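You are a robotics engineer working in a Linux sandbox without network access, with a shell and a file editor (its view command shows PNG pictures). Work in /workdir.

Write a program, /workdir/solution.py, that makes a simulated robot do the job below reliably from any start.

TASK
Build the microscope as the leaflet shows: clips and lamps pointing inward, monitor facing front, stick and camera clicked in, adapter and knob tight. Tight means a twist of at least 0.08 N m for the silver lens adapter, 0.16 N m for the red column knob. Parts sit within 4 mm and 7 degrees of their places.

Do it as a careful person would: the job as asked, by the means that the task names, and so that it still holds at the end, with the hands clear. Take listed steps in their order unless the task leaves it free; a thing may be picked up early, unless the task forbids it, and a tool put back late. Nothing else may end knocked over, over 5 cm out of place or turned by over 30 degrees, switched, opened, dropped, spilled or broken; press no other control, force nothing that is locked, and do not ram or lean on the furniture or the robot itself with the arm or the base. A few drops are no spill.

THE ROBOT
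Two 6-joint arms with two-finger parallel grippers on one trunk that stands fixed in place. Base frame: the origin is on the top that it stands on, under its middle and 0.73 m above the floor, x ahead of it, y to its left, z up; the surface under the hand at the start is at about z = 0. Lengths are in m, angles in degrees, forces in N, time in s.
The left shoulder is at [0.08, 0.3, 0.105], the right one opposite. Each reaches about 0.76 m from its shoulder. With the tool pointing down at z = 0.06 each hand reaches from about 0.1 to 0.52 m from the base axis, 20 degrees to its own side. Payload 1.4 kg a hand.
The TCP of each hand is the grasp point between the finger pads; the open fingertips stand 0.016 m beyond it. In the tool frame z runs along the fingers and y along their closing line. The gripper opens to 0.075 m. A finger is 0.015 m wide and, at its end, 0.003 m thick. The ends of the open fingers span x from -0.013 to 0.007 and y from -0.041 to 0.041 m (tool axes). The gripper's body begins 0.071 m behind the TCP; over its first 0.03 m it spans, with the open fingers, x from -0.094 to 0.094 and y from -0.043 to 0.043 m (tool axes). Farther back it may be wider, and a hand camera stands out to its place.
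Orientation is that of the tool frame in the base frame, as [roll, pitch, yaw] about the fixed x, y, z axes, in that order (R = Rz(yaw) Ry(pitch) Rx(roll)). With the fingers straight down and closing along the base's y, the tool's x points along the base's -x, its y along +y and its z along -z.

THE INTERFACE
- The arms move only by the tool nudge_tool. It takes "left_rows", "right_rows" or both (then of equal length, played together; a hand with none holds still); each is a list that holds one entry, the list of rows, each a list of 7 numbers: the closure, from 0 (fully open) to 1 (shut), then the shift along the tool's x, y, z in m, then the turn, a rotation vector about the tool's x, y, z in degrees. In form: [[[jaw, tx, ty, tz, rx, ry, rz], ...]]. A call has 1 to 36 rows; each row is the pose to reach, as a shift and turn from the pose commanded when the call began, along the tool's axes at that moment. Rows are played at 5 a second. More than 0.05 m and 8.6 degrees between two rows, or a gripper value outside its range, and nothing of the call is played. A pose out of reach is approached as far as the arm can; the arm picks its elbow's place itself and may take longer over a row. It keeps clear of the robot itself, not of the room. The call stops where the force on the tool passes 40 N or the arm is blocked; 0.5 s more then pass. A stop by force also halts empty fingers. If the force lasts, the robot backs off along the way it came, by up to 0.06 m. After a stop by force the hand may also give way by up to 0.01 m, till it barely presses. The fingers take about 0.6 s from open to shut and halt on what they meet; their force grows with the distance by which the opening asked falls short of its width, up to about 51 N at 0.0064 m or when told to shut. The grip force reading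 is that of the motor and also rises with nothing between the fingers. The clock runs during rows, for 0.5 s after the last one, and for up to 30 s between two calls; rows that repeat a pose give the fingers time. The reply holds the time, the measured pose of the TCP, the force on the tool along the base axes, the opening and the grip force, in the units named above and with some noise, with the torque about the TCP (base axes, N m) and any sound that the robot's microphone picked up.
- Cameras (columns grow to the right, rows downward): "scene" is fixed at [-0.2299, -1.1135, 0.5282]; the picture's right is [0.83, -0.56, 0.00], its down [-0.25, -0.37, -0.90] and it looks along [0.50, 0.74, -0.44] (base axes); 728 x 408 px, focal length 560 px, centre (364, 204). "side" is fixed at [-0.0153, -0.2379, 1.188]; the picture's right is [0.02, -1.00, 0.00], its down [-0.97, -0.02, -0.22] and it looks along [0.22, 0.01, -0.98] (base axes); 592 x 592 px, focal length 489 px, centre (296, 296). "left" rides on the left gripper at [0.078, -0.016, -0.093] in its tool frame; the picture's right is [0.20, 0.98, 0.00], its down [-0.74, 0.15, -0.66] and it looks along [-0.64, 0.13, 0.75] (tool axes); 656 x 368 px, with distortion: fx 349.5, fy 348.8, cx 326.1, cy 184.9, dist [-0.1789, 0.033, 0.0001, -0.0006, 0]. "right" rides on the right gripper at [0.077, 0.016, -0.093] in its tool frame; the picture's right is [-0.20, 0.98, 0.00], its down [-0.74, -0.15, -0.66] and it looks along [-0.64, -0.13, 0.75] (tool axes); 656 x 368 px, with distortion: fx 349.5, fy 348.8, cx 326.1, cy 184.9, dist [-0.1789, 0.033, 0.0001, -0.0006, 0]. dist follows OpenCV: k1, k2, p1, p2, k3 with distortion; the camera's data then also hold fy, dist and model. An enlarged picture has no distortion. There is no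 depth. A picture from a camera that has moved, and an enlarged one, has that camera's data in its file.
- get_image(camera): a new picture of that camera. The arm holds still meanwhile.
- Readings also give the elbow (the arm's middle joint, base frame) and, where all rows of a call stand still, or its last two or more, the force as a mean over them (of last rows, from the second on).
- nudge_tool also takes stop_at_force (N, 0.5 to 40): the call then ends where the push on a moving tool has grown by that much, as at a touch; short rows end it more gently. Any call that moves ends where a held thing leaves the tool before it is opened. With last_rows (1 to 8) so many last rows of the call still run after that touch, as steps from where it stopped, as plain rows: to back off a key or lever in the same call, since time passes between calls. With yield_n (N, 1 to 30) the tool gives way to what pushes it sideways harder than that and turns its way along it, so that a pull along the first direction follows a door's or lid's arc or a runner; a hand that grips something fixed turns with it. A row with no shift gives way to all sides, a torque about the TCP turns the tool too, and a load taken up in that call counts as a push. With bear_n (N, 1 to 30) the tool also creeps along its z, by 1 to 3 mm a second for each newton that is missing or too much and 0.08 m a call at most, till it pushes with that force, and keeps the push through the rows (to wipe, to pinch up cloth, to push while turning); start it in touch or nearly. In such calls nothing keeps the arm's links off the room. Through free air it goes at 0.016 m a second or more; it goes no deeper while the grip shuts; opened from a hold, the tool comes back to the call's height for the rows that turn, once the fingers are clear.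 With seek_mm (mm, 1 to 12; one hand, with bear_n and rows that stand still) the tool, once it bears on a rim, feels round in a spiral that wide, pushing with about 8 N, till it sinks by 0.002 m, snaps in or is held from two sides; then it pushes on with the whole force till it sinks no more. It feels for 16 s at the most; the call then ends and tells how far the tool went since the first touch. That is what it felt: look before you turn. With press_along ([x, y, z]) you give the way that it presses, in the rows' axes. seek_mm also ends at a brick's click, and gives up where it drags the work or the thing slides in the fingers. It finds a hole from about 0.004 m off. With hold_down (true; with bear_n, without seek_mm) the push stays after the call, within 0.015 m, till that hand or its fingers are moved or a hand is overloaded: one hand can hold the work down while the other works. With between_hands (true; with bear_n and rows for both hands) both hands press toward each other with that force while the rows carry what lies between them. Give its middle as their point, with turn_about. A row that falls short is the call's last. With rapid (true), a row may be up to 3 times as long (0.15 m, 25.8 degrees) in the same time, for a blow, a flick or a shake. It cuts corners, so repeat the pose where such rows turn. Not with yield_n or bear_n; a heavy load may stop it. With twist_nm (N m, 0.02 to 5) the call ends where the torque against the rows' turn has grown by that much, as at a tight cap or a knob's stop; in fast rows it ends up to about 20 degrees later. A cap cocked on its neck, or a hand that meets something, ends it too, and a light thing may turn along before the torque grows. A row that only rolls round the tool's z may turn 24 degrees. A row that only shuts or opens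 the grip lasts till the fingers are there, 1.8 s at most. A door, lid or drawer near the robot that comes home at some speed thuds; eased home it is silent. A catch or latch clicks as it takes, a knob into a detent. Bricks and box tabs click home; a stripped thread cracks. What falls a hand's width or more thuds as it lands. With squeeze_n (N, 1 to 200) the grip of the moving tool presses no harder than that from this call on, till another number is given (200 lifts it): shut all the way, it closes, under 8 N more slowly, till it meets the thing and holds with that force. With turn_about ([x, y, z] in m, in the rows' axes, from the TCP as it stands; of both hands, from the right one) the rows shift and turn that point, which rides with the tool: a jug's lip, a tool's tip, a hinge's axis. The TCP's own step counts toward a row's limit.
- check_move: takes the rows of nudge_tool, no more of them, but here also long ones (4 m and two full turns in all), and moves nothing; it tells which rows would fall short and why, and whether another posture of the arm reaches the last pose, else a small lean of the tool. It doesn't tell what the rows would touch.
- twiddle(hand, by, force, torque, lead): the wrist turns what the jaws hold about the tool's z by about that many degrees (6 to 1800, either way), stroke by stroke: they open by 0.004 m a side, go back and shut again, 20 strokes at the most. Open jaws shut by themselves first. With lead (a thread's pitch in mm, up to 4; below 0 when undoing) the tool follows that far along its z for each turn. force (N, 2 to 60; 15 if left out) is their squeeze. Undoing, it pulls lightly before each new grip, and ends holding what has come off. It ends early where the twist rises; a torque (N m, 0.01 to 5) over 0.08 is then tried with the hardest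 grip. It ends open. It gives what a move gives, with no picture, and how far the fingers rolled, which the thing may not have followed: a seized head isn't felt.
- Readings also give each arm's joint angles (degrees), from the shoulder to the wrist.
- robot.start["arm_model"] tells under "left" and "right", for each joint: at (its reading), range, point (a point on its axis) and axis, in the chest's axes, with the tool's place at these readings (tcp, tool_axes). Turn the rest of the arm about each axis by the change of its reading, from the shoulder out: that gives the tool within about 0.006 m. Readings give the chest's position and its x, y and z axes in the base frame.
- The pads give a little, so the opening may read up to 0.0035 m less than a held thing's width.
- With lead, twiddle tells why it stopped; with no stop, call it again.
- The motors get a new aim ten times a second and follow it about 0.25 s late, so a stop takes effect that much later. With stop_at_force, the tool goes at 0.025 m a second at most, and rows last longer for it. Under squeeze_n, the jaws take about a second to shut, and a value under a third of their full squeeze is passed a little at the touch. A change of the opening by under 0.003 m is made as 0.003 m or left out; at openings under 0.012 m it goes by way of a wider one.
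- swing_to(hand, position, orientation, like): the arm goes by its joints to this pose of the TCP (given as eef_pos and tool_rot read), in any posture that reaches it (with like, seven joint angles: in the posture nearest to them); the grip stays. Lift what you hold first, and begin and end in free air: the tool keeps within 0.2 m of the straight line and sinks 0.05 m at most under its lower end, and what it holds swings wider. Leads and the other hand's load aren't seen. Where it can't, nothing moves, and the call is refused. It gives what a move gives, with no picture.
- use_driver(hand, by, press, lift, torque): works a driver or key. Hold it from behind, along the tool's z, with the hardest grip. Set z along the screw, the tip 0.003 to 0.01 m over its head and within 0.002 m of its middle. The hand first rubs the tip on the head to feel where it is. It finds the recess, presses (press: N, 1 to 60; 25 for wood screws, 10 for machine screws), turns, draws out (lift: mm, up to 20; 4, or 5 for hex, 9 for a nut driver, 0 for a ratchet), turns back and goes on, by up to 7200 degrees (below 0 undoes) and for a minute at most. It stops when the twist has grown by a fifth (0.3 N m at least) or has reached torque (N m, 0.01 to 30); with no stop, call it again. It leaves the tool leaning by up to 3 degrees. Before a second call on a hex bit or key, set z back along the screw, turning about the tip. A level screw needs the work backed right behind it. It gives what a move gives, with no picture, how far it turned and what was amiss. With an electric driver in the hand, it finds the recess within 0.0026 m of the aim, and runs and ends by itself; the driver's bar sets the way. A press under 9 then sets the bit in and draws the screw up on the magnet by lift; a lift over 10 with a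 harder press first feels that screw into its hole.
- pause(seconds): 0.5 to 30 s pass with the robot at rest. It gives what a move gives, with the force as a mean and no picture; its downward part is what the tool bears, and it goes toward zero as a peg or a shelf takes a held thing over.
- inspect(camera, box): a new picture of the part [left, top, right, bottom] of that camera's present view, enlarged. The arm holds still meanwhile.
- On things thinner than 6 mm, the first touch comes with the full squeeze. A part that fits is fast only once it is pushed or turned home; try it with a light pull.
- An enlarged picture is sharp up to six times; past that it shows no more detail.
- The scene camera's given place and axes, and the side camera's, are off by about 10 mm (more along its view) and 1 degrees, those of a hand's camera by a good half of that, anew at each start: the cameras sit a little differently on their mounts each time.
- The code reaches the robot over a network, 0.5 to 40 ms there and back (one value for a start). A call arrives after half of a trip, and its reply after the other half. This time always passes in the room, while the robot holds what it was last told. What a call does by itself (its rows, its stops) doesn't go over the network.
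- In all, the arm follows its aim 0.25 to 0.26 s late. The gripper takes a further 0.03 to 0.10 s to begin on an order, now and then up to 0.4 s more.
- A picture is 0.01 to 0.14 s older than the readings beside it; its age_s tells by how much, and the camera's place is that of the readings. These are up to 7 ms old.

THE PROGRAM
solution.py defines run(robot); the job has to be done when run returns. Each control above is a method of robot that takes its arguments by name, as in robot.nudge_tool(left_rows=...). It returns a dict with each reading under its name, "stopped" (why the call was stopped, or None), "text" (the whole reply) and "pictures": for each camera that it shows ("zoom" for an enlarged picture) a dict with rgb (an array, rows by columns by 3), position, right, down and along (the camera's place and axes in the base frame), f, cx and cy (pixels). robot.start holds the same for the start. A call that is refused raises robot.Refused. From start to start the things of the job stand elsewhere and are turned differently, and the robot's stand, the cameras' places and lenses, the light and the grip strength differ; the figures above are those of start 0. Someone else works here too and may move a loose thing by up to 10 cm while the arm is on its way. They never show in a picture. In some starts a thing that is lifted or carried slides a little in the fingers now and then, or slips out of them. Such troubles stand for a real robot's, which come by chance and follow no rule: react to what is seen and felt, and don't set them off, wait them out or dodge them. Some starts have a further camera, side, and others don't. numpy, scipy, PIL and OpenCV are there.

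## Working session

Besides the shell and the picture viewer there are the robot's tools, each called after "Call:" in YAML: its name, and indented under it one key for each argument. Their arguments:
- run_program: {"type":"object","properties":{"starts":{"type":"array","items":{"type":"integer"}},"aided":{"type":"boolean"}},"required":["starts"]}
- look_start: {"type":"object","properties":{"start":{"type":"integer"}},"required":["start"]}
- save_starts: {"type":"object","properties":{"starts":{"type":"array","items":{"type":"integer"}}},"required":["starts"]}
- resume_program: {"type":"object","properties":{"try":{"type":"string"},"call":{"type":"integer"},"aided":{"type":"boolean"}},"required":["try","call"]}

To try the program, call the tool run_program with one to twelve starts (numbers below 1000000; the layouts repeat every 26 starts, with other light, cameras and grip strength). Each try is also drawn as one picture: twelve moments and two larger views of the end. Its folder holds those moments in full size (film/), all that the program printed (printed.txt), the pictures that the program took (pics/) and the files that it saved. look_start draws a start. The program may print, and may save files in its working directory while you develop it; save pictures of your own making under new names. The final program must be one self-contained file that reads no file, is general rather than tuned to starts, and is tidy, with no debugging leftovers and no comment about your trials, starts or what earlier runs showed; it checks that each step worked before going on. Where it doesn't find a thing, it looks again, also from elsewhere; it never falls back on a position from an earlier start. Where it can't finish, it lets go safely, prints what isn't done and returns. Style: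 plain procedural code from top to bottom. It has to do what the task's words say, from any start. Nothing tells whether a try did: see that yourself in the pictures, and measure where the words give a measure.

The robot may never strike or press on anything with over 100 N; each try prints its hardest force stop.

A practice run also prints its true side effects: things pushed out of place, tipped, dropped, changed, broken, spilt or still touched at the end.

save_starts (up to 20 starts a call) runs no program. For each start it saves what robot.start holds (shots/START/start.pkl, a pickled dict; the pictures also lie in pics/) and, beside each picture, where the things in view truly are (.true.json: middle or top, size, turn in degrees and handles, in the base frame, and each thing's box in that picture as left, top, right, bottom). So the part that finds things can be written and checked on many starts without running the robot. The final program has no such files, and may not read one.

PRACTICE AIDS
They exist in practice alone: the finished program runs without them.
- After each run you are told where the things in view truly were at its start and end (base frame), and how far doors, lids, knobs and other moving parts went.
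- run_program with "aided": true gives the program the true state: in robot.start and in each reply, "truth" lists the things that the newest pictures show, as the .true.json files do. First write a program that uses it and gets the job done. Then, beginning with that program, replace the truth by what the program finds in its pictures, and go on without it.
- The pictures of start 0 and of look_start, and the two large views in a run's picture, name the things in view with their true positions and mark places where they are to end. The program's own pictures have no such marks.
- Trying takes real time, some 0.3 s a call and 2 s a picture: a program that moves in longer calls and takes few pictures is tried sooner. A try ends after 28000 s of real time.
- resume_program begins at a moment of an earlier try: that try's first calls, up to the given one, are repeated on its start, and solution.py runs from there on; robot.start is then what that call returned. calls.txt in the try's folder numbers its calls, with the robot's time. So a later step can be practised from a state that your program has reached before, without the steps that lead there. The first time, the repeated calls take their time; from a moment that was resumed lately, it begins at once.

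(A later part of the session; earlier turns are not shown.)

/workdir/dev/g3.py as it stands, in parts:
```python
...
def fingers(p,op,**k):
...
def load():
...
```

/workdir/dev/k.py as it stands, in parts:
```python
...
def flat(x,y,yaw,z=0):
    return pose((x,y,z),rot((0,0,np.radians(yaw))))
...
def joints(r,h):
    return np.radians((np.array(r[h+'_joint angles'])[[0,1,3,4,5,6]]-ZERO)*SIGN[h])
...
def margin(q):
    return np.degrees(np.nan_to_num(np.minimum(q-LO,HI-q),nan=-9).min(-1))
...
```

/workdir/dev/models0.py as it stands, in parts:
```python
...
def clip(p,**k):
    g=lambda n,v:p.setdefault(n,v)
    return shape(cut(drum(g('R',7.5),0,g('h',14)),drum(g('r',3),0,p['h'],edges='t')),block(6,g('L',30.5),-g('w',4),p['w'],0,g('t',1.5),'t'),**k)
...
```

View /workdir/tmp/a.png

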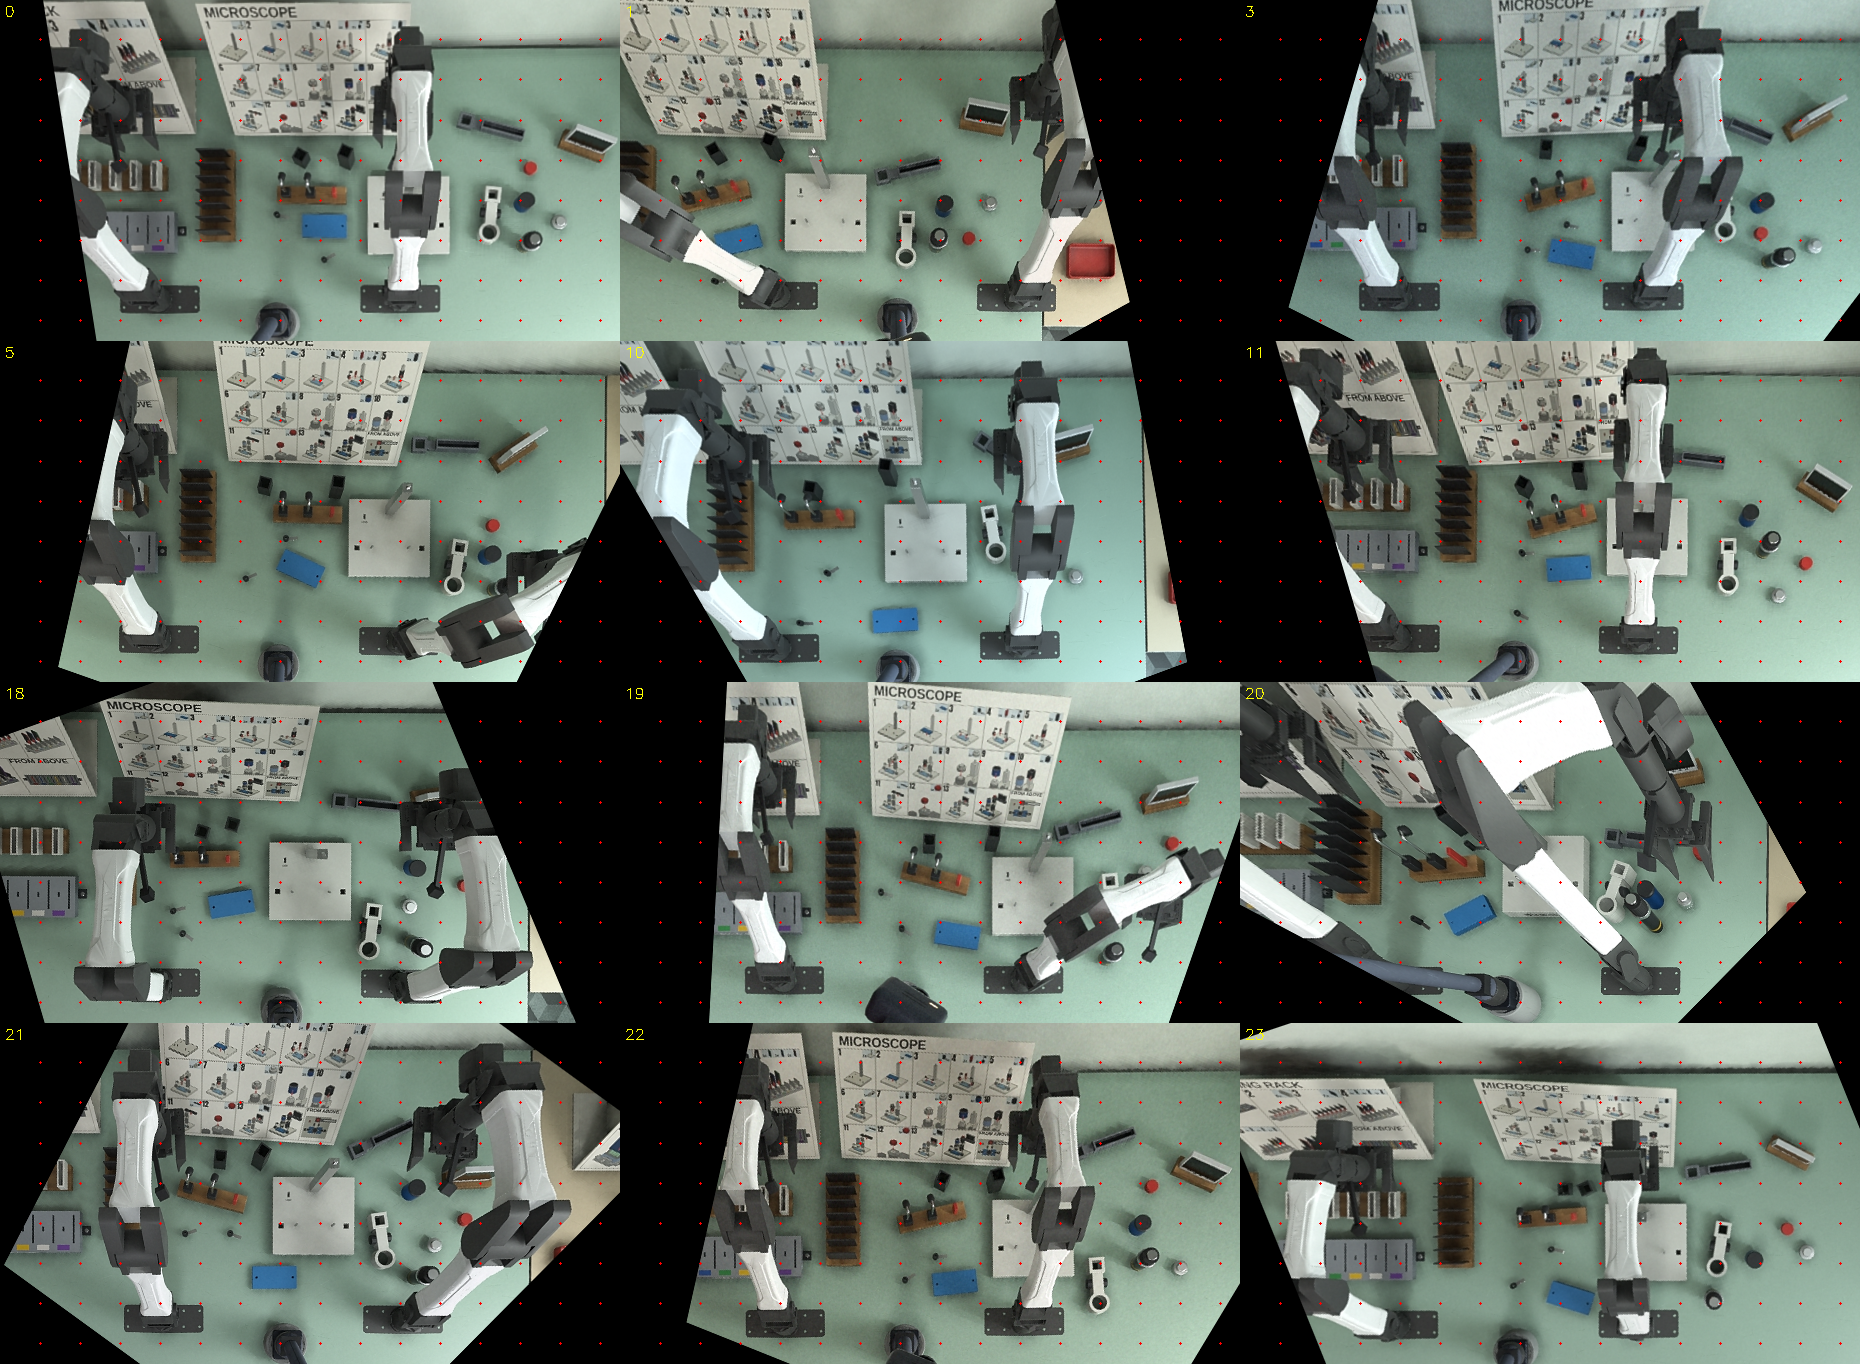

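```bash
mkdir -p /workdir/src && cd /workdir/src && cat > 10_head.py <<'E'
"""Builds the microscope kit as its leaflet shows.

Edge models of the parts are fitted to the hand cameras' pictures. Views of the base calibrate both
arms. Each part then gets a grasp that suits both its place on the table and its seat, is lined up
over the seat by sight, and is put home by feel.

Poses are 4 x 4 matrices in the robot's base frame (metres); the kit's own measures are in mm.
"""
from types import SimpleNamespace

import cv2
import numpy as np
from scipy.optimize import least_squares
from scipy.spatial import ConvexHull
from scipy.spatial.transform import Rotation

MM = 0.001
DEG = np.pi / 180
UP = np.array([0.0, 0.0, 1.0])


class Trouble(Exception):
    """A step did not work."""


# ---------------------------------------------------------------------------------------------------
# Poses
# ---------------------------------------------------------------------------------------------------

def pose(shift=(0, 0, 0), turn=(0, 0, 0)):
    """Pose(s) from a shift and a rotation vector."""
    shift, turn = np.broadcast_arrays(np.asarray(shift, float), np.asarray(turn, float))
    T = np.zeros(shift.shape[:-1] + (4, 4))
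    T[..., :3, :3] = Rotation.from_rotvec(turn.reshape(-1, 3).copy()).as_matrix().reshape(T[..., :3, :3].shape)
    T[..., :3, 3] = shift
    T[..., 3, 3] = 1
    return T


def at(x=0, y=0, z=0, yaw=0):
    """Upright pose from mm and degrees."""
    return pose(MM * np.array([x, y, z]), yaw * DEG * UP)


def from_vector(x):
    return pose(x[..., :3], x[..., 3:])


def to_vector(T):
    turn = Rotation.from_matrix(T[..., :3, :3].reshape(-1, 3, 3)).as_rotvec()
    return np.concatenate([T[..., :3, 3], turn.reshape(T[..., :3, 3].shape)], -1)


def inv(T):
    return np.linalg.inv(T)


def apply(T, points):
    return np.asarray(points) @ np.swapaxes(T[..., :3, :3], -1, -2) + T[..., None, :3, 3]


def raised(T, height):
    return pose(np.multiply.outer(height, UP)) @ T


def spread(shift, turn, frame=np.eye(4)):
    """Covariance of a pose from deviations (mm, degrees) along and about the axes of a frame given in it."""
    R, p = frame[:3, :3], frame[:3, 3]
    A = np.block([[R, np.cross(p, R.T).T], [np.zeros((3, 3)), R]])
    return A @ np.diag(np.r_[np.ones(3) * shift * MM, np.ones(3) * turn * DEG] ** 2) @ A.T


E
cat > 20_shapes.py <<'E'
# ---------------------------------------------------------------------------------------------------
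# Shapes: convex solids with the edges that show in a picture (t: top, b: bottom, s: sides)
# ---------------------------------------------------------------------------------------------------

def solid(corners, lines=(), rings=(), flanks=(), colour=None, bounds=None):
    return SimpleNamespace(corners=corners, lines=list(lines), rings=list(rings), flanks=list(flanks),
                           colour=colour, bounds=bounds, holes=[])


def block(x0, x1, y0, y1, z0, z1, colour=None, edges="tbs", frame=np.eye(4)):
    outline = ((x0, y0), (x1, y0), (x1, y1), (x0, y1))
    c = apply(frame, MM * np.array([(x, y, z) for z in (z0, z1) for x, y in outline]))
    pairs = {"b": [(i, (i + 1) % 4) for i in range(4)], "t": [(4 + i, 4 + (i + 1) % 4) for i in range(4)],
             "s": [(i, i + 4) for i in range(4)]}
    middle = frame @ at((x0 + x1) / 2, (y0 + y1) / 2, (z0 + z1) / 2)
    half = MM * np.abs([x1 - x0, y1 - y0, z1 - z0]) / 2
    return solid(c, [(c[i], c[j]) for e in edges for i, j in pairs[e]], colour=colour, bounds=(inv(middle), half))


def drum(radius, z0, z1, colour=None, edges="tbs", frame=np.eye(4), top=None):
    ends = MM * np.array([(radius, z0), (top or radius, z1)])
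    angles = np.arange(16) * np.pi / 8
    c = apply(frame, [(r * np.cos(a), r * np.sin(a), z) for r, z in ends for a in angles])
    rings = [(frame @ pose(z * UP), r) for e, (r, z) in zip("bt", ends) if e in edges]
    half = np.array([ends[:, 0].max(), MM * abs(z1 - z0) / 2])
    return solid(c, (), rings, [(frame, ends)] if "s" in edges else [], colour, (inv(frame @ at(z=(z0 + z1) / 2)), half))


def cut(body, *holes):
    body.holes = list(holes)
    return body


def faces(corners):
    planes = ConvexHull(corners).equations
    return planes[np.unique(planes.round(5), axis=0, return_index=True)[1]]


def shape(*solids, lines=(), step=1.5 * MM):
    """Joins solids, and samples their edges and their coloured insides."""
    every = [b for s in solids for b in [s] + s.holes]
    points, ways = [np.zeros((0, 3))], [np.zeros((0, 3))]
    for a, b in [line for s in every for line in s.lines] + [MM * np.array(line) for line in lines]:
        n = int(np.clip(np.linalg.norm(b - a) / step, 3, 50))
        points.append(np.linspace(a, b, n + 2)[1:-1])
        ways.append(np.tile((b - a) / np.linalg.norm(b - a), (n, 1)))
    for frame, radius in [ring for s in every for ring in s.rings]:
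        a = np.linspace(0, 2 * np.pi, max(20, int(2 * np.pi * radius / step)), endpoint=False)
        points.append(apply(frame, radius * np.c_[np.cos(a), np.sin(a), 0 * a]))
        ways.append(np.c_[-np.sin(a), np.cos(a), 0 * a] @ frame[:3, :3].T)
    for s in every:
        s.planes = faces(s.corners)
    corners = np.vstack([s.corners for s in solids])
    low, high = corners.min(0), corners.max(0)
    cloud = np.random.default_rng(0).uniform(low, high, (3000, 3))
    colours = np.full(len(cloud), "", "U8")
    for s in solids:
        inside = [(cloud @ b.planes[:, :3].T + b.planes[:, 3]).max(1) < 0 for b in [s] + s.holes]
        colours[inside[0] & ~np.any(inside[1:], 0)] = s.colour or ""
    keep = np.flatnonzero(colours != "")[:60]
    return SimpleNamespace(solids=solids, points=np.vstack(points), ways=np.vstack(ways), low=low, high=high,
                           flanks=[f for s in solids for f in s.flanks], corners=corners,
                           inside=cloud[keep], colours=colours[keep], step=step)


def distances(points, S):
    """Signed distance of points (in the shape's frame) from a shape whose holes count as filled."""
    nearest = np.full(len(points), np.inf)
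    for s in S.solids:
        frame, half = s.bounds
        p = np.abs(apply(frame, points))
        q = (p if len(half) == 3 else np.c_[np.hypot(p[:, 0], p[:, 1]), p[:, 2]]) - half
        nearest = np.minimum(nearest, np.linalg.norm(np.maximum(q, 0), axis=1) + np.minimum(q.max(1), 0))
    return nearest


E
cat > 30_kit.py <<'E'
# ---------------------------------------------------------------------------------------------------
# The kit. The base's frame lies under its middle, with x toward the column and y to the left.
# ---------------------------------------------------------------------------------------------------

DECK = 16.0                                                       # top of the base
COLUMN_X, COLUMN_TOP, STUD_TOP = 68.6, 184.0, 197.0
STAGE_X, PIN_Y, PIN_TOP, SOCKET_Y = -25.0, 45.0, 36.0, 80.0
SLOT_X, SLOT_Y = 52.0, 62.0
ACROSS = pose(turn=(-90 * DEG, 0, 0))                             # lays a drum along y
LAMP_HEAD = pose((22 * MM, 0, 68 * MM), (0, 2.24, 0))


def collar(half, height, colour):
    return cut(block(-half, half, -half, half, 0, height, colour), block(-11.4, 11.4, -11.4, 11.4, 0, height, edges="t"))


SHAPES = {
    "base": shape(
        cut(block(-94.8, 94.8, -100, 100, 0, DECK, "pale"),
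            *[block(-6.2, 6.2, -6.2, 6.2, 4, DECK, edges="t", frame=at(STAGE_X, y)) for y in (SOCKET_Y, -SOCKET_Y)],
            block(-6.4, 6.4, -2.5, 2.5, 6, DECK, edges="t", frame=at(SLOT_X, SLOT_Y))),
        block(-10.9, 10.9, -10.9, 10.9, DECK, COLUMN_TOP, edges="ts", frame=at(COLUMN_X)),
        drum(3.8, COLUMN_TOP, STUD_TOP, edges="ts", frame=at(COLUMN_X)),
        *[drum(2.4, DECK, PIN_TOP, edges="ts", frame=at(STAGE_X, y)) for y in (PIN_Y, -PIN_Y)]),
    "plate": shape(cut(block(-55, 55, -27.9, 27.9, 0, 10, "blue"),
                       *[drum(2.9, 0, 10, edges="t", frame=at(x)) for x in (PIN_Y, -PIN_Y)])),
    "clip": shape(cut(drum(7.5, 0, 14, "dark"), drum(2.85, 0, 14, edges="t")), block(6, 30, -4, 4, 0, 1.2, edges="t"),
                  step=1 * MM),
    "holder": shape(block(-20, 20, -85, 85, 0, 18, "wood")),
    "stick": shape(block(-8.9, 8.9, -4.4, 4.4, 0, 36, "red"), block(-6, 6, -2.2, 2.2, -10, 0, edges="bs"), step=1 * MM),
    "lamp": shape(block(-10.8, 10.8, -10.8, 10.8, 0, 22.7, "dark"), block(-5.8, 5.8, -5.8, 5.8, -12, 0, edges="bs"),
                  drum(3.2, 22.7, 62, edges="s"), block(-3, 18, -3, 3, 62, 78, edges=""),
                  drum(8.5, -6, 8, "dark", "ts", LAMP_HEAD)),
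    "long sleeve": shape(collar(15, 78, "dark")),
    "short sleeve": shape(collar(15, 46, "dark")),
    "focus arm": shape(
        collar(18.8, 28, "pale"), block(-73, -18.8, -12.9, 12.9, 0.5, 27.5, "pale", ""),
        cut(drum(25, 0, 28, "pale", frame=at(-93)), drum(18.3, 0, 28, edges="t", frame=at(-93))),
        *[drum(11.8, 12.9 * side, 24 * side, "dark", "ts", at(-42.7, 0, 14) @ ACROSS) for side in (1, -1)],
        lines=[[(-71, y, z), (-18.8, y, z)] for y in (12.9, -12.9) for z in (0.5, 27.5)]),
    "lens": shape(drum(17.9, 0, 52, "dark", "bs"), drum(17.9, 10, 13, edges="tb"), drum(23, 52, 57),
                  drum(20, 57, 84, "dark"), drum(12.3, 84, 92, "pale", "tb", top=11.3)),
    "adapter": shape(drum(17.8, 0, 15.25, "pale"), drum(11.5, 15.25, 22.5, "pale", "s"),
                     drum(11.5, 22.5, 24, edges="t", top=10)),
    "camera": shape(drum(21, 0, 36, "blue"), drum(21, 36, 39, edges="s"), drum(21, 39, 41, edges="t", top=19)),
    "bracket": shape(
        collar(18, 16, "pale"), block(18, 39.3, -10.4, 10.4, 0, 12.25, "pale", ""),
        cut(block(39.3, 147, -11.9, 11.9, 0, 21.7, "pale"), block(42.4, 144, -7.45, 7.45, 5, 21.7, edges="t")),
        lines=[[(18, y, z), (39.3, y, z)] for y in (10.4, -10.4) for z in (0, 12.25)]),
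    "knob": shape(drum(13, 0, 4.4, edges="b"), drum(15.7, 4.4, 14.3, "red"), drum(15.7, 14.3, 18, "red", "t", top=13.9),
                  step=1 * MM),
    "stand": shape(block(-18, 18, -56, 56, 0, 19, "wood")),
    "monitor": shape(block(-7, 7, -50, 50, 0, 80),
                     lines=[[(-7, -46, z), (-7, 46, z)] for z in (21, 76)] + [[(-7, y, 21), (-7, y, 76)] for y in (46, -46)]),
    # The leaflet, the wall and the neighbouring kits, in the base's frame.
    "surroundings": shape(block(0, 150, -60, 420, 0, 310, edges="", frame=pose((0.175, 0, 0), (0, 33 * DEG, 0))),
                          block(400, 600, -900, 900, 0, 900, edges=""), block(-120, 400, 420, 1100, 0, 110, edges=""),
                          block(175, 400, 420, 1100, 0, 260, edges=""), block(-250, 400, -1100, -600, 0, 100, edges=""),
                          block(175, 400, -1100, -600, 0, 260, edges="")),
    # The table, the robot's mast and the feet of its arms.
    "fixtures": shape(block(-900, 900, -1200, 1200, -100, 0, edges=""), drum(55, 0, 70, edges=""),
                      block(-200, 30, -35, 35, 0, 900, edges=""),
                      *[b for y in (300, -300) for b in (drum(52, 0, 140, edges="", frame=at(60, y)),
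                                                         block(22, 98, y - 102, y + 102, 0, 8, edges=""))]),
}


def shape_of(name):
    return SHAPES[name.removeprefix("left ").removeprefix("right ")]


E
cat > 40_arm.py <<'E'
# ---------------------------------------------------------------------------------------------------
# The arms: kinematics, the gap between read and true joints, and the room that they take up
# ---------------------------------------------------------------------------------------------------

SHOULDERS = {"left": np.array([0.06, 0.3, 0.105]), "right": np.array([0.06, -0.3, 0.105])}
AXES = np.array([(0, 0, 1), (0, 1, 0), (0, 1, 0), (0, 1, 0), (-1, 0, 0), (0, 0, -1)], float)
LINKS = np.array([(0, 0, 0), (0.02, 0, 0), (0, 0, 0.264), (0.245, 0, 0.06), (0, 0, -0.074), (0, 0, 0)])
FINGERS_DOWN = pose(turn=(0, np.pi, 0))
FLANGE = pose((-0.044, 0, -0.1662)) @ FINGERS_DOWN
LOWEST = DEG * np.array([-145, -85, -85, -175, -85, -115])
HIGHEST = DEG * np.array([145, 115, 82, -5, 85, 115])
MASSES = np.array([0, 1.4, 1.0, 0.45, 0.4, 0.75])
MASS_CENTRES = np.array([(0, 0, 0), (0, 0, 0.13), (0.12, 0, 0.05), (0, 0, -0.05), (0, 0, -0.01), (0, 0, -0.08)])
GIVE = DEG * np.array([0, 0.12, 0.05, 0.4, 0.5, 0.3])             # usual bend of each joint per N m
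DEAD_BAND = DEG * np.array([0.17, 0.4, 0.38, 0.4, 0.3, 0.35])     # how far a joint trails its aim
FULL_OPENING = 75.0


def frames(arm, joints):
    """The frames of the six links and of the tool."""
    T, out = pose(SHOULDERS[arm.hand]), []
    for i in range(6):
        T = T @ pose(LINKS[i], np.multiply.outer(joints[..., i], AXES[i]))
        out.append(T)
    return np.stack(out + [T @ FLANGE], -3)


def tool_pose(arm, joints):
    return frames(arm, joints)[..., 6, :, :]


def joints_for(arm, T):
    """The joints that give tool pose(s) T; NaN where they are out of reach."""
    x, y, z = T[..., :3, 0], T[..., :3, 1], T[..., :3, 2]
    wrist = T[..., :3, 3] - 0.1662 * z - 0.044 * x - SHOULDERS[arm.hand]
    waist = np.arctan2(wrist[..., 1], wrist[..., 0])
    c, s = np.cos(waist), np.sin(waist)
    swing = -np.arcsin(np.clip(z[..., 1] * c - z[..., 0] * s, -1, 1))
    pitch = np.arctan2(-z[..., 0] * c - z[..., 1] * s, -z[..., 2])
    ahead = np.stack([np.cos(pitch) * c, np.cos(pitch) * s, -np.sin(pitch)], -1)
    roll = np.arctan2((y * ahead).sum(-1), -(x * ahead).sum(-1))
    out = np.hypot(wrist[..., 0], wrist[..., 1]) - 0.02 + 0.074 * np.sin(pitch)
    up = wrist[..., 2] + 0.074 * np.cos(pitch)
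    upper, fore, span = 0.264, np.hypot(0.245, 0.06), np.hypot(out, up)
    with np.errstate(invalid="ignore"):
        shoulder = np.arctan2(out, up) - np.arccos((upper ** 2 + span ** 2 - fore ** 2) / (2 * upper * span))
        elbow = np.arccos((span ** 2 - upper ** 2 - fore ** 2) / (2 * upper * fore)) - np.arctan2(0.245, 0.06)
    return np.stack([waist, shoulder, elbow, pitch - shoulder - elbow, swing, roll], -1)


def gravity_torques(arm, joints):
    F = frames(arm, joints)[..., :6, :, :]
    centres = (F[..., :3, :3] @ MASS_CENTRES[..., None])[..., 0] + F[..., :3, 3]
    moments = np.flip(np.cumsum(np.flip(centres * MASSES[:, None], -2), -2), -2)
    levers = moments - np.cumsum(MASSES[::-1])[::-1, None] * F[..., :3, 3]
    return (np.cross(levers, -9.81 * UP) * (F[..., :3, :3] @ AXES[..., None])[..., 0]).sum(-1)


def true_joints(arm, read):
    return read + arm.offsets + arm.give * gravity_torques(arm, read)


def read_joints(arm, true):
    return true - arm.offsets - arm.give * gravity_torques(arm, true - arm.offsets)


def joint_room(arm, joints):
    """Angle left to the nearest joint limit; negative out of reach."""
    read = joints - arm.offsets
    return np.nan_to_num(np.minimum(read - LOWEST, HIGHEST - read), nan=-1).min(-1)


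def finger_shape(opening):
    """Both fingers and the rail as the hand's camera sees them, in the tool frame."""
    sections = [(15.6, 5.65, -7.3, 0, 2.87), (-11.5, 5.9, -29.6, 0.77, 7.55), (-47.5, 6, -62.2, 3.05, 22.4),
                (-70, 6, -96, 3.05, 24)]
    solids = [block(-94, 7, -43, 43, -90, -68, edges="")]
    for side in (1, -1):
        rims = [MM * np.array([(x, side * (opening / 2 + y), z) for x, y in
                               ((front, inner), (front, outer), (back, outer), (back, inner))])
                for z, front, back, inner, outer in sections]
        for a, b, edges in zip(rims, rims[1:], ([(1, 5), (3, 7), (0, 1), (0, 3)], [(1, 5), (3, 7)], [])):
            c = np.vstack([a, b])
            solids.append(solid(c, [(c[i], c[j]) for i, j in edges]))
    return shape(*solids, step=1 * MM)


def arm_balls(hand, opening):
    """Balls (link, x, y, z, radius) that wrap an arm, all but the last 5 mm of its fingers."""
    balls = [(1, 0, 0, z, 44) for z in (130, 175, 220, 264)] + [(2, x, 0, 60, 40) for x in range(35, 246, 35)]
    balls += [(3, 0, 0, 0, 46), (3, 62, 0, -20, 38), (3, 66, 0, -74, 50), (4, 0, 0, 8, 40)]
    balls += [(6, -44, 0, z, 36) for z in (-100, -120, -140, -160)] + [(6, -82, 0, -100, 24)]
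    balls += [(6, x, y, -80, 16) for x in (-86, -65, -44, -23, -3) for y in (-32, -11, 11, 32)]
    side = 1 if hand == "right" else -1
    balls += [(6, -15 + 96 * t, side * 17 * t, -120 + 20 * t, 12) for t in np.linspace(0.15, 0.85, 6)]
    balls += [(6, 81, side * 17, -100, 24)]
    for z, back, inner, outer in ((9.5, -12, 0, 4), (2, -19, 0.3, 5.2), (-6, -25, 0.6, 6.6), (-15, -33, 1, 9),
                                  (-25, -42, 1.6, 13), (-36, -53, 2.3, 18), (-48, -72, 3, 22.5), (-61, -96, 3, 24)):
        r = (outer - inner) / 2
        for x in np.linspace(6 - r, back + r, 2 + int((6 - back) / (8 + r))):
            balls += [(6, x, way * (opening / 2 + inner + r), z, r) for way in (1, -1)]
    return np.array(balls) * [1, MM, MM, MM, MM]


def placed_balls(arm, joints, opening, load=None):
    """Centres and radii of the balls round an arm, and round its load, at each row of joints."""
    balls = arm_balls(arm.hand, opening)
    if load:
        S = shape_of(load[0])
        skin = apply(load[1], np.vstack([S.corners[::2], S.points[::8], S.inside[::3]]))
        balls = np.vstack([balls, np.c_[np.full(len(skin), 6), skin, np.zeros(len(skin))]])
    F = frames(arm, joints)
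    centres = np.empty(joints.shape[:-1] + (len(balls), 3))
    for link in np.unique(balls[:, 0]):
        centres[..., balls[:, 0] == link, :] = apply(F[..., int(link), :, :], balls[balls[:, 0] == link, 1:4])
    return centres, balls[:, 4], balls[:, 0]


def clearance(arm, joints, opening, places, load=None, enough=0.02):
    """Free distance round the arm at each row of joints, up to enough."""
    centres, radii, links = placed_balls(arm, joints, opening, load)
    free = np.full(centres.shape[:-1], enough)
    radii = np.broadcast_to(radii, free.shape)
    for name, T in places.items():
        S = shape_of(name)
        box = apply(T, S.corners)
        reach = radii.max() + enough
        near = ((centres > box.min(0) - reach) & (centres < box.max(0) + reach)).all(-1)
        if near.any():
            free[near] = np.minimum(free[near], distances(apply(inv(T), centres[near]), S) - radii[near])
    other = arm.job.arms["left" if arm.hand == "right" else "right"]
    theirs, their_radii, _ = placed_balls(other, other.joints, FULL_OPENING)
    for mine, others, sizes in ((links > 0, theirs[their_radii > 0.02], their_radii[their_radii > 0.02] + 0.03),
                                (links == 6, centres[..., :3, :], radii.flat[:3] + 0.01)):
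        gaps = np.linalg.norm(centres[..., mine, None, :] - others[..., None, :, :], axis=-1) - sizes
        free[..., mine] = np.minimum(free[..., mine], gaps.min(-1) - radii[..., mine])
    return free.min(-1)


E
```

```text
(no output)
```

```bash
cd /workdir/src && python3 - <<'E'
s=open('40_arm.py').read()
i=s.index("def placed_balls")
s=s[:i]+'''def placed_balls(arm, joints, opening, load=None):
    """Centres and radii of the balls round an arm, and round its load, at each row of joints."""
    balls = arm_balls(arm.hand, opening)
    if load:
        S = shape_of(load[0])
        skin = apply(load[1], np.vstack([S.corners[::2], S.points[::8], S.inside[::3]]))
        balls = np.vstack([balls, np.c_[np.full(len(skin), 6), skin, np.zeros(len(skin))]])
    F = frames(arm, joints)
    centres = [apply(F[..., link, :, :], balls[balls[:, 0] == link, 1:4]) for link in range(7)]
    return np.concatenate(centres, -2), balls[:, 4]


def clearance(arm, joints, opening, places, load=None, enough=0.02):
    """Free distance round the arm at each row of joints, up to enough."""
    centres, radii = placed_balls(arm, joints, opening, load)
    free = np.full(centres.shape[:-1], enough)
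    sizes = np.broadcast_to(radii, free.shape)
    reach = radii.max() + enough
    for name, T in places.items():
        box = apply(T, shape_of(name).corners)
        near = ((centres > box.min(0) - reach) & (centres < box.max(0) + reach)).all(-1)
        if near.any():
            free[near] = np.minimum(free[near], distances(apply(inv(T), centres[near]), shape_of(name)) - sizes[near])
    other = arm.job.arms["left" if arm.hand == "right" else "right"]
    low, high = centres.reshape(-1, 3).min(0) - 2.5 * reach, centres.reshape(-1, 3).max(0) + 2.5 * reach
    for centre, radius in zip(*placed_balls(other, other.joints, other.opening)):
        if radius > 0.009 and (centre > low).all() and (centre < high).all():
            free = np.minimum(free, np.linalg.norm(centres - centre, axis=-1) - radius - radii - 0.03)
    for upper_arm in range(3):
        gaps = np.linalg.norm(centres[..., 15:, :] - centres[..., upper_arm, None, :], axis=-1)
        free[..., 15:] = np.minimum(free[..., 15:], gaps - radii[upper_arm] - radii[15:])
    return free.min(-1)


'''
open('40_arm.py','w').write(s)
E
cat > 50_move.py <<'E'
# ---------------------------------------------------------------------------------------------------
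# Moving
# ---------------------------------------------------------------------------------------------------

def read_pose(reply, hand):
    turn = Rotation.from_euler("xyz", reply[hand + "_tool_rot"], degrees=True)
    return pose(reply[hand + "_eef_pos"], turn.as_rotvec())


def take_readings(job, reply):
    for arm in job.arms.values():
        arm.read = joints_for(arm, read_pose(reply, arm.hand))
        arm.joints = true_joints(arm, arm.read)
        arm.opening = reply[arm.hand + "_opening"] / MM


def tool(arm):
    return tool_pose(arm, arm.joints)


def play(arm, path, **options):
    """Plays rows of true joints. Each joint's aim is led by its dead band in the way that it moves."""
    for first in range(0, len(path), 36):
        lead, last, aims = np.clip(arm.lead, -DEAD_BAND, DEAD_BAND), arm.read, []
        for joints in read_joints(arm, np.array(path[first:first + 36])):
            lead, last = np.clip(lead + 4 * (joints - last), -DEAD_BAND, DEAD_BAND), joints
            aims.append(joints + lead)
        steps = to_vector(inv(tool_pose(arm, arm.read + arm.lead)) @ tool_pose(arm, np.array(aims)))
        rows = [[1 - arm.jaw / FULL_OPENING, *step[:3], *step[3:] / DEG] for step in steps]
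        reply = arm.job.robot.nudge_tool(**{arm.hand + "_rows": [np.array(rows).tolist()]}, **options)
        take_readings(arm.job, reply)
        guided = reply["stopped"] or "bear_n" in options
        arm.lead = np.zeros(6) if guided else np.clip(aims[-1] - arm.read, -1.5 * DEAD_BAND, 1.5 * DEAD_BAND)
        if reply["stopped"]:
            break
    return reply


def set_jaw(arm, opening, **options):
    """Moves the fingers alone."""
    arm.jaw = float(np.clip(opening, 0, FULL_OPENING))
    row = [1 - arm.jaw / FULL_OPENING, 0, 0, 0, 0, 0, 0]
    take_readings(arm.job, arm.job.robot.nudge_tool(**{arm.hand + "_rows": [[row] * 3]}, **options))


def joint_line(arm, start, goal, step=0.03):
    """Rows from start to goal, straight in the joints."""
    T = tool_pose(arm, np.linspace(start, goal, 9))
    moves = to_vector(inv(T[:-1]) @ T[1:])
    longest = max(np.linalg.norm(moves[:, :3], axis=1).max() / step, np.linalg.norm(moves[:, 3:], axis=1).max() / (3.5 * step))
    return np.linspace(start, goal, 2 + int(8 * longest))[1:]


def straight_line(arm, goal, step=0.01):
    """Rows that take the tool straight to a pose."""
    start = tool(arm)
    move = to_vector(inv(start) @ goal)
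    count = 1 + int(max(np.linalg.norm(move[:3]) / step, np.linalg.norm(move[3:]) / (5 * step)))
    path = joints_for(arm, start @ from_vector(np.linspace(0 * move, move, count + 1)[1:]))
    if joint_room(arm, path).min() < -3 * DEG:
        raise Trouble("the arm cannot reach that far")
    return path


def glide(arm, goal, step=0.01, within=None):
    """Goes straight to a pose and, given a tolerance in mm, corrects until the tool is that near."""
    for _ in range(7 if within else 1):
        if play(arm, straight_line(arm, goal, step))["stopped"]:
            raise Trouble("the hand met something")
        miss = to_vector(inv(tool(arm)) @ goal)
        if within and np.linalg.norm(miss * [1, 1, 1, 0.06, 0.06, 0.06]) < within * MM:
            break


def obstacles(arm):
    return {name: T for name, T in arm.job.places.items() if not (arm.load and name == arm.load[0])}


def route(arm, goal):
    """Corners of a free way to the goal's joints, found by growing a tree from either end."""
    places, rng = obstacles(arm), arm.job.rng
    ends = np.array([arm.joints, goal])
    at_ends = clearance(arm, ends, arm.opening, places, arm.load)

    def free(a, b):
        path = joint_line(arm, a, b, 0.012)
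        from_ends = np.linalg.norm(path[:, None] - ends, axis=-1)
        wanted = np.minimum(0.015, (at_ends - 1.5 * MM + 0.03 * from_ends).min(1))
        return (clearance(arm, path, arm.opening, places, arm.load) > wanted).all()

    if free(*ends):
        return [goal]
    trees = [[[end]] for end in ends]
    for trial in range(600):
        mine, theirs = trees[trial % 2], trees[1 - trial % 2]
        branch = mine[rng.integers(len(mine))]
        pull = rng.uniform() * (ends[1 - trial % 2] - branch[-1]) * rng.integers(2)
        corner = branch[-1] + pull + rng.uniform(0.1, 0.6) * (rng.normal(size=6) * 0.6 - [0, 0.5, 0.5, 0, 0, 0])
        corner = np.clip(corner, LOWEST + arm.offsets + 3 * DEG, HIGHEST + arm.offsets - 3 * DEG)
        if swing_is_safe(arm, corner) and free(branch[-1], corner):
            mine.append(branch + [corner])
            for other in sorted(theirs, key=lambda b: np.linalg.norm(b[-1] - corner))[:2]:
                if free(corner, other[-1]):
                    way = (mine[-1] + other[::-1])[::1 if trial % 2 == 0 else -1]
                    for i in range(len(way) - 2, 0, -1):
                        if free(way[i - 1], way[i + 1]):
                            del way[i]
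                    return way[1:]
    raise Trouble("no free way was found")


def swing_is_safe(arm, joints):
    """Whether the wrist is well ahead of the waist's axis, where a tool pose names one posture only."""
    wrist = frames(arm, joints)[..., 4, :3, 3] - SHOULDERS[arm.hand]
    return wrist[..., 0] * np.cos(joints[..., 0]) + wrist[..., 1] * np.sin(joints[..., 0]) > 0.07


def travel(arm, goal):
    corners = [arm.joints] + route(arm, goal)
    path = np.vstack([joint_line(arm, a, b) for a, b in zip(corners, corners[1:])] + [goal])
    if play(arm, path)["stopped"]:
        raise Trouble("the arm met something on its way")


def rise(arm, height=0.3):
    """Straight up, leaning the tool outward no more than the wrist needs."""
    T, path = tool(arm), []
    lean = pose(turn=0.01 * np.array([np.sin(arm.joints[0]), -np.cos(arm.joints[0]), 0]))[:3, :3]
    while T[2, 3] < height:
        T = raised(T, 0.015)
        for _ in range(12):
            if not joints_for(arm, T)[3] < -8 * DEG:
                T[:3, :3] = lean @ T[:3, :3]
        path.append(joints_for(arm, T))
    if path:
        play(arm, path)


E
cat > 60_sight.py <<'E'
# ---------------------------------------------------------------------------------------------------
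# Fitting shapes to pictures. Here poses and points are in the camera's frame.
# ---------------------------------------------------------------------------------------------------

def project(pic, points):
    return points[..., :2] / np.maximum(points[..., 2:], 1e-3) * pic.f + pic.centre


def ray_span(planes, eye, rays, grow):
    """Where each ray enters and leaves a convex solid."""
    slope = rays @ planes[:, :3].T
    t = (grow - planes[:, 3] - planes[:, :3] @ eye) / np.where(np.abs(slope) < 1e-12, 1e-12, slope)
    return np.where(slope <= -1e-12, t, 0).max(1), np.where(slope > -1e-12, t, 1).min(1)


def hidden(points, things):
    """Which points lie behind any of the things, each a shape, its pose and a margin."""
    out = np.zeros(len(points), bool)
    for S, T, grow in things:
        eye, rays = inv(T)[:3, 3], points @ T[:3, :3]
        for s in S.solids:
            enter, leave = ray_span(s.planes, eye, rays, grow)
            hit = leave > enter
            for hole in s.holes if hit.any() else ():
                first, last = ray_span(hole.planes, eye, rays, 0.2 * MM)
                hit &= (first > enter) | (last < leave)
            out |= hit
    return out


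def outline(S, eye):
    """A shape's edge points and their directions, with the flanks of its drums as seen from the eye."""
    points, ways = [S.points], [S.ways]
    for frame, ((r0, z0), (r1, z1)) in S.flanks:
        x, y, z = apply(inv(frame), [eye])[0]
        ratio = (r0 + (r1 - r0) * (z - z0) / (z1 - z0)) / np.hypot(x, y)
        for angle in np.arctan2(y, x) + np.arccos(ratio) * np.array([1, -1]) if abs(ratio) < 1 else ():
            a, b = apply(frame, [(r * np.cos(angle), r * np.sin(angle), h) for r, h in ((r0, z0), (r1, z1))])
            n = max(3, int(abs(z1 - z0) / S.step))
            points.append(np.linspace(a, b, n + 2)[1:-1])
            ways.append(np.tile((b - a) / np.linalg.norm(b - a), (n, 1)))
    return np.vstack(points), np.vstack(ways)


def in_frame(pic, points, border=4):
    pixels = project(pic, points)
    return (points[..., 2] > 0.01) & (pixels > border).all(-1) & (pixels < pic.size - 1 - border).all(-1)


def visible_edges(pic, S, T, others):
    """The edge points that should show, in the shape's frame, and their normals in the picture."""
    points, ways = outline(S, inv(T)[:3, 3])
    C, D = apply(T, points), ways @ T[:3, :3].T
    along = D[:, :2] - C[:, :2] * D[:, 2:] / np.maximum(C[:, 2:], 1e-3)
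    length = np.linalg.norm(along, axis=1)
    keep = np.flatnonzero(in_frame(pic, C) & (length > 0.15))
    keep = keep[~hidden(C[keep], [(S, T, -0.15 * MM), *others])]
    return points[keep], np.c_[-along[keep, 1], along[keep, 0]] / length[keep, None]


def nearest_edges(pic, pixels, normals, reach):
    """For each point the distance along its normal to the likeliest edge, and that edge's strength."""
    steps = np.arange(-reach - 2, reach + 3)
    line = pixels[:, None] + steps[:, None] * normals[:, None]
    grids = [(line + k * normals[:, None, ::-1] * [1, -1]).astype(np.float32) for k in range(-2, 3)]
    colour = np.mean([cv2.remap(pic.soft, g, None, cv2.INTER_LINEAR, borderMode=cv2.BORDER_REPLICATE) for g in grids], 0)
    slope = np.sqrt(((colour[:, 2:] - colour[:, :-2]) ** 2).mean(2))
    a, b, c = slope[:, :-2], slope[:, 1:-1], slope[:, 2:]
    offsets = steps[2:-2] + np.clip(0.5 * (a - c) / np.minimum(a - 2 * b + c, -1e-6), -0.5, 0.5)
    contrast = b / (2 + 0.05 * colour[:, 2:-2].mean(2))
    strength = np.where((b >= a) & (b > c) & (contrast > 0.6), contrast ** 2 / (contrast ** 2 + 4), 0)
    best = np.arange(len(pixels)), (strength * np.exp(-2 * (offsets / reach) ** 2)).argmax(1)
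    return offsets[best], strength[best]


def edge_slopes(pic, T, points, normals):
    """How far each edge moves in the picture for a small change of the pose."""
    C = apply(T, points)
    g = np.c_[normals, -(normals * C[:, :2]).sum(1) / C[:, 2]] * pic.f / C[:, 2:] @ T[:3, :3]
    return np.c_[g, np.cross(points, g)]


def refine(pic, S, T, guess, cover, others, reaches=(8, 5, 3, 2)):
    """Pulls a pose onto the nearest edges. Gives the pose, the share of edges met and the information gained."""
    prior = inv(cover)
    for reach in reaches:
        points, normals = visible_edges(pic, S, T, others)
        if len(points) < 12:
            return T, 0.0, np.zeros((6, 6))
        pixels = project(pic, apply(T, points))
        offsets, strength = nearest_edges(pic, pixels, normals, reach)
        for scale in reach * np.array([0.5, 0.25, 0.25]):
            error = offsets + ((pixels - project(pic, apply(T, points))) * normals).sum(1)
            weight = strength / (1 + (error / scale) ** 2) ** 2 / reach ** 2
            J = edge_slopes(pic, T, points, normals)
            info = J.T @ (J * weight[:, None])
            T = T @ from_vector(np.linalg.solve(info + prior, J.T @ (weight * error) - prior @ to_vector(inv(guess) @ T)))
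    return T, float(np.mean(strength * np.exp(-0.5 * error ** 2))), info


def edge_maps(pic, width):
    """For each of 12 directions, how strong an edge lies within that many pixels."""
    if width not in pic.maps:
        if width == 0:
            gx, gy = (cv2.Sobel(pic.soft, -1, dx, 1 - dx, scale=0.25) for dx in (1, 0))
            xx, xy, yy = (cv2.blur(m.mean(2), (3, 3)) for m in (gx * gx, gx * gy, gy * gy))
            power = (xx + yy) / (2 + 0.05 * pic.soft.mean(2)) ** 2
            ways = [(float(np.cos(a)), float(np.sin(a))) for a in np.arange(12) * np.pi / 12]
            pic.maps[0] = np.array([((xx * c * c + 2 * xy * c * s + yy * s * s) / (xx + yy + 1e-6)) ** 6 for c, s in ways])
            pic.maps[0] *= power / (power + 4)
        else:
            box = np.ones((width + 1, width + 1))
            pic.maps[width] = np.array([cv2.blur(cv2.dilate(m, box), box.shape) for m in edge_maps(pic, 0)])
    return pic.maps[width]


def colour_map(pic, colour):
    """How well each pixel suits a colour, judged against the table's."""
    if colour not in pic.maps:
        ratio = np.log((pic.soft + 4) / (pic.table + 4)).astype(np.float32)
        light, red, blue = ratio.mean(2), ratio[..., 0] - ratio[..., 1], ratio[..., 2] - ratio[..., 1]
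        tests = {"dark": [(-0.75 - light) / 0.15, (0.55 - red) / 0.1, (0.5 - blue + red) / 0.1],
                 "pale": [(light + 1.0) / 0.15, (red + blue - 0.15) / 0.04, (0.5 - red) / 0.1, (0.4 - blue + red) / 0.1],
                 "blue": [(blue - red - 0.45) / 0.12],
                 "red": [(red - 0.8) / 0.12, (blue + 0.15) / 0.1],
                 "wood": [(red - 0.35) / 0.07, (-0.1 - blue) / 0.07]}[colour]
        pic.maps[colour] = 0.5 + 0.5 * np.tanh(np.min(tests, 0) / 2)
    return pic.maps[colour]


def sample(pic, image, points, *layer):
    x, y = np.moveaxis(np.clip(project(pic, points) + 0.5, 0, pic.size - 1).astype(int), -1, 0)
    return image[(*layer, y, x)]


def colour_match(pic, S, poses):
    """The share of a shape's inside that is seen in its colour, at each pose."""
    total = sum(sample(pic, colour_map(pic, c), apply(poses, S.inside[S.colours == c])).sum(-1) for c in set(S.colours))
    return total / max(1, len(S.inside))


def fit(pic, S, guess, cover, others, rng):
    """Searches the poses that the covariance allows, narrowing down on the best, and refines those."""
    points, normals = visible_edges(pic, S, guess, others)
    if len(points) < 12:
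        return guess, 0.0, np.zeros((6, 6))
    some = rng.permutation(len(points))[:160]
    points, normals = points[some], normals[some]
    ways = np.round(np.arctan2(normals[:, 1], normals[:, 0]) * 12 / np.pi).astype(int) % 12
    root, best = np.linalg.cholesky(cover), np.zeros((1, 6))
    for width, scale, count, keep in ((8, 1.2, 2500, 60), (4, 0.3, 1500, 30), (2, 0.1, 1000, 200)):
        tried = best[rng.integers(len(best), size=count)] + scale * rng.normal(size=(count, 6))
        tried[0] = 0
        poses = guess @ from_vector(tried @ root.T)
        merit = sample(pic, edge_maps(pic, width), apply(poses, points), ways).mean(1)
        merit = merit + 0.25 * colour_match(pic, S, poses) - 0.002 * (tried ** 2).sum(1)
        best = tried[np.argsort(-merit)[:keep]]
    results = []
    while len(best) and len(results) < 3:
        results.append(refine(pic, S, guess @ from_vector(root @ best[0]), guess, cover, others))
        best = best[np.linalg.norm(best - best[0], axis=1) > 1]
    return max(results, key=lambda r: r[1] + 0.25 * colour_match(pic, S, r[0]))


E
```

```text
(no output)
```

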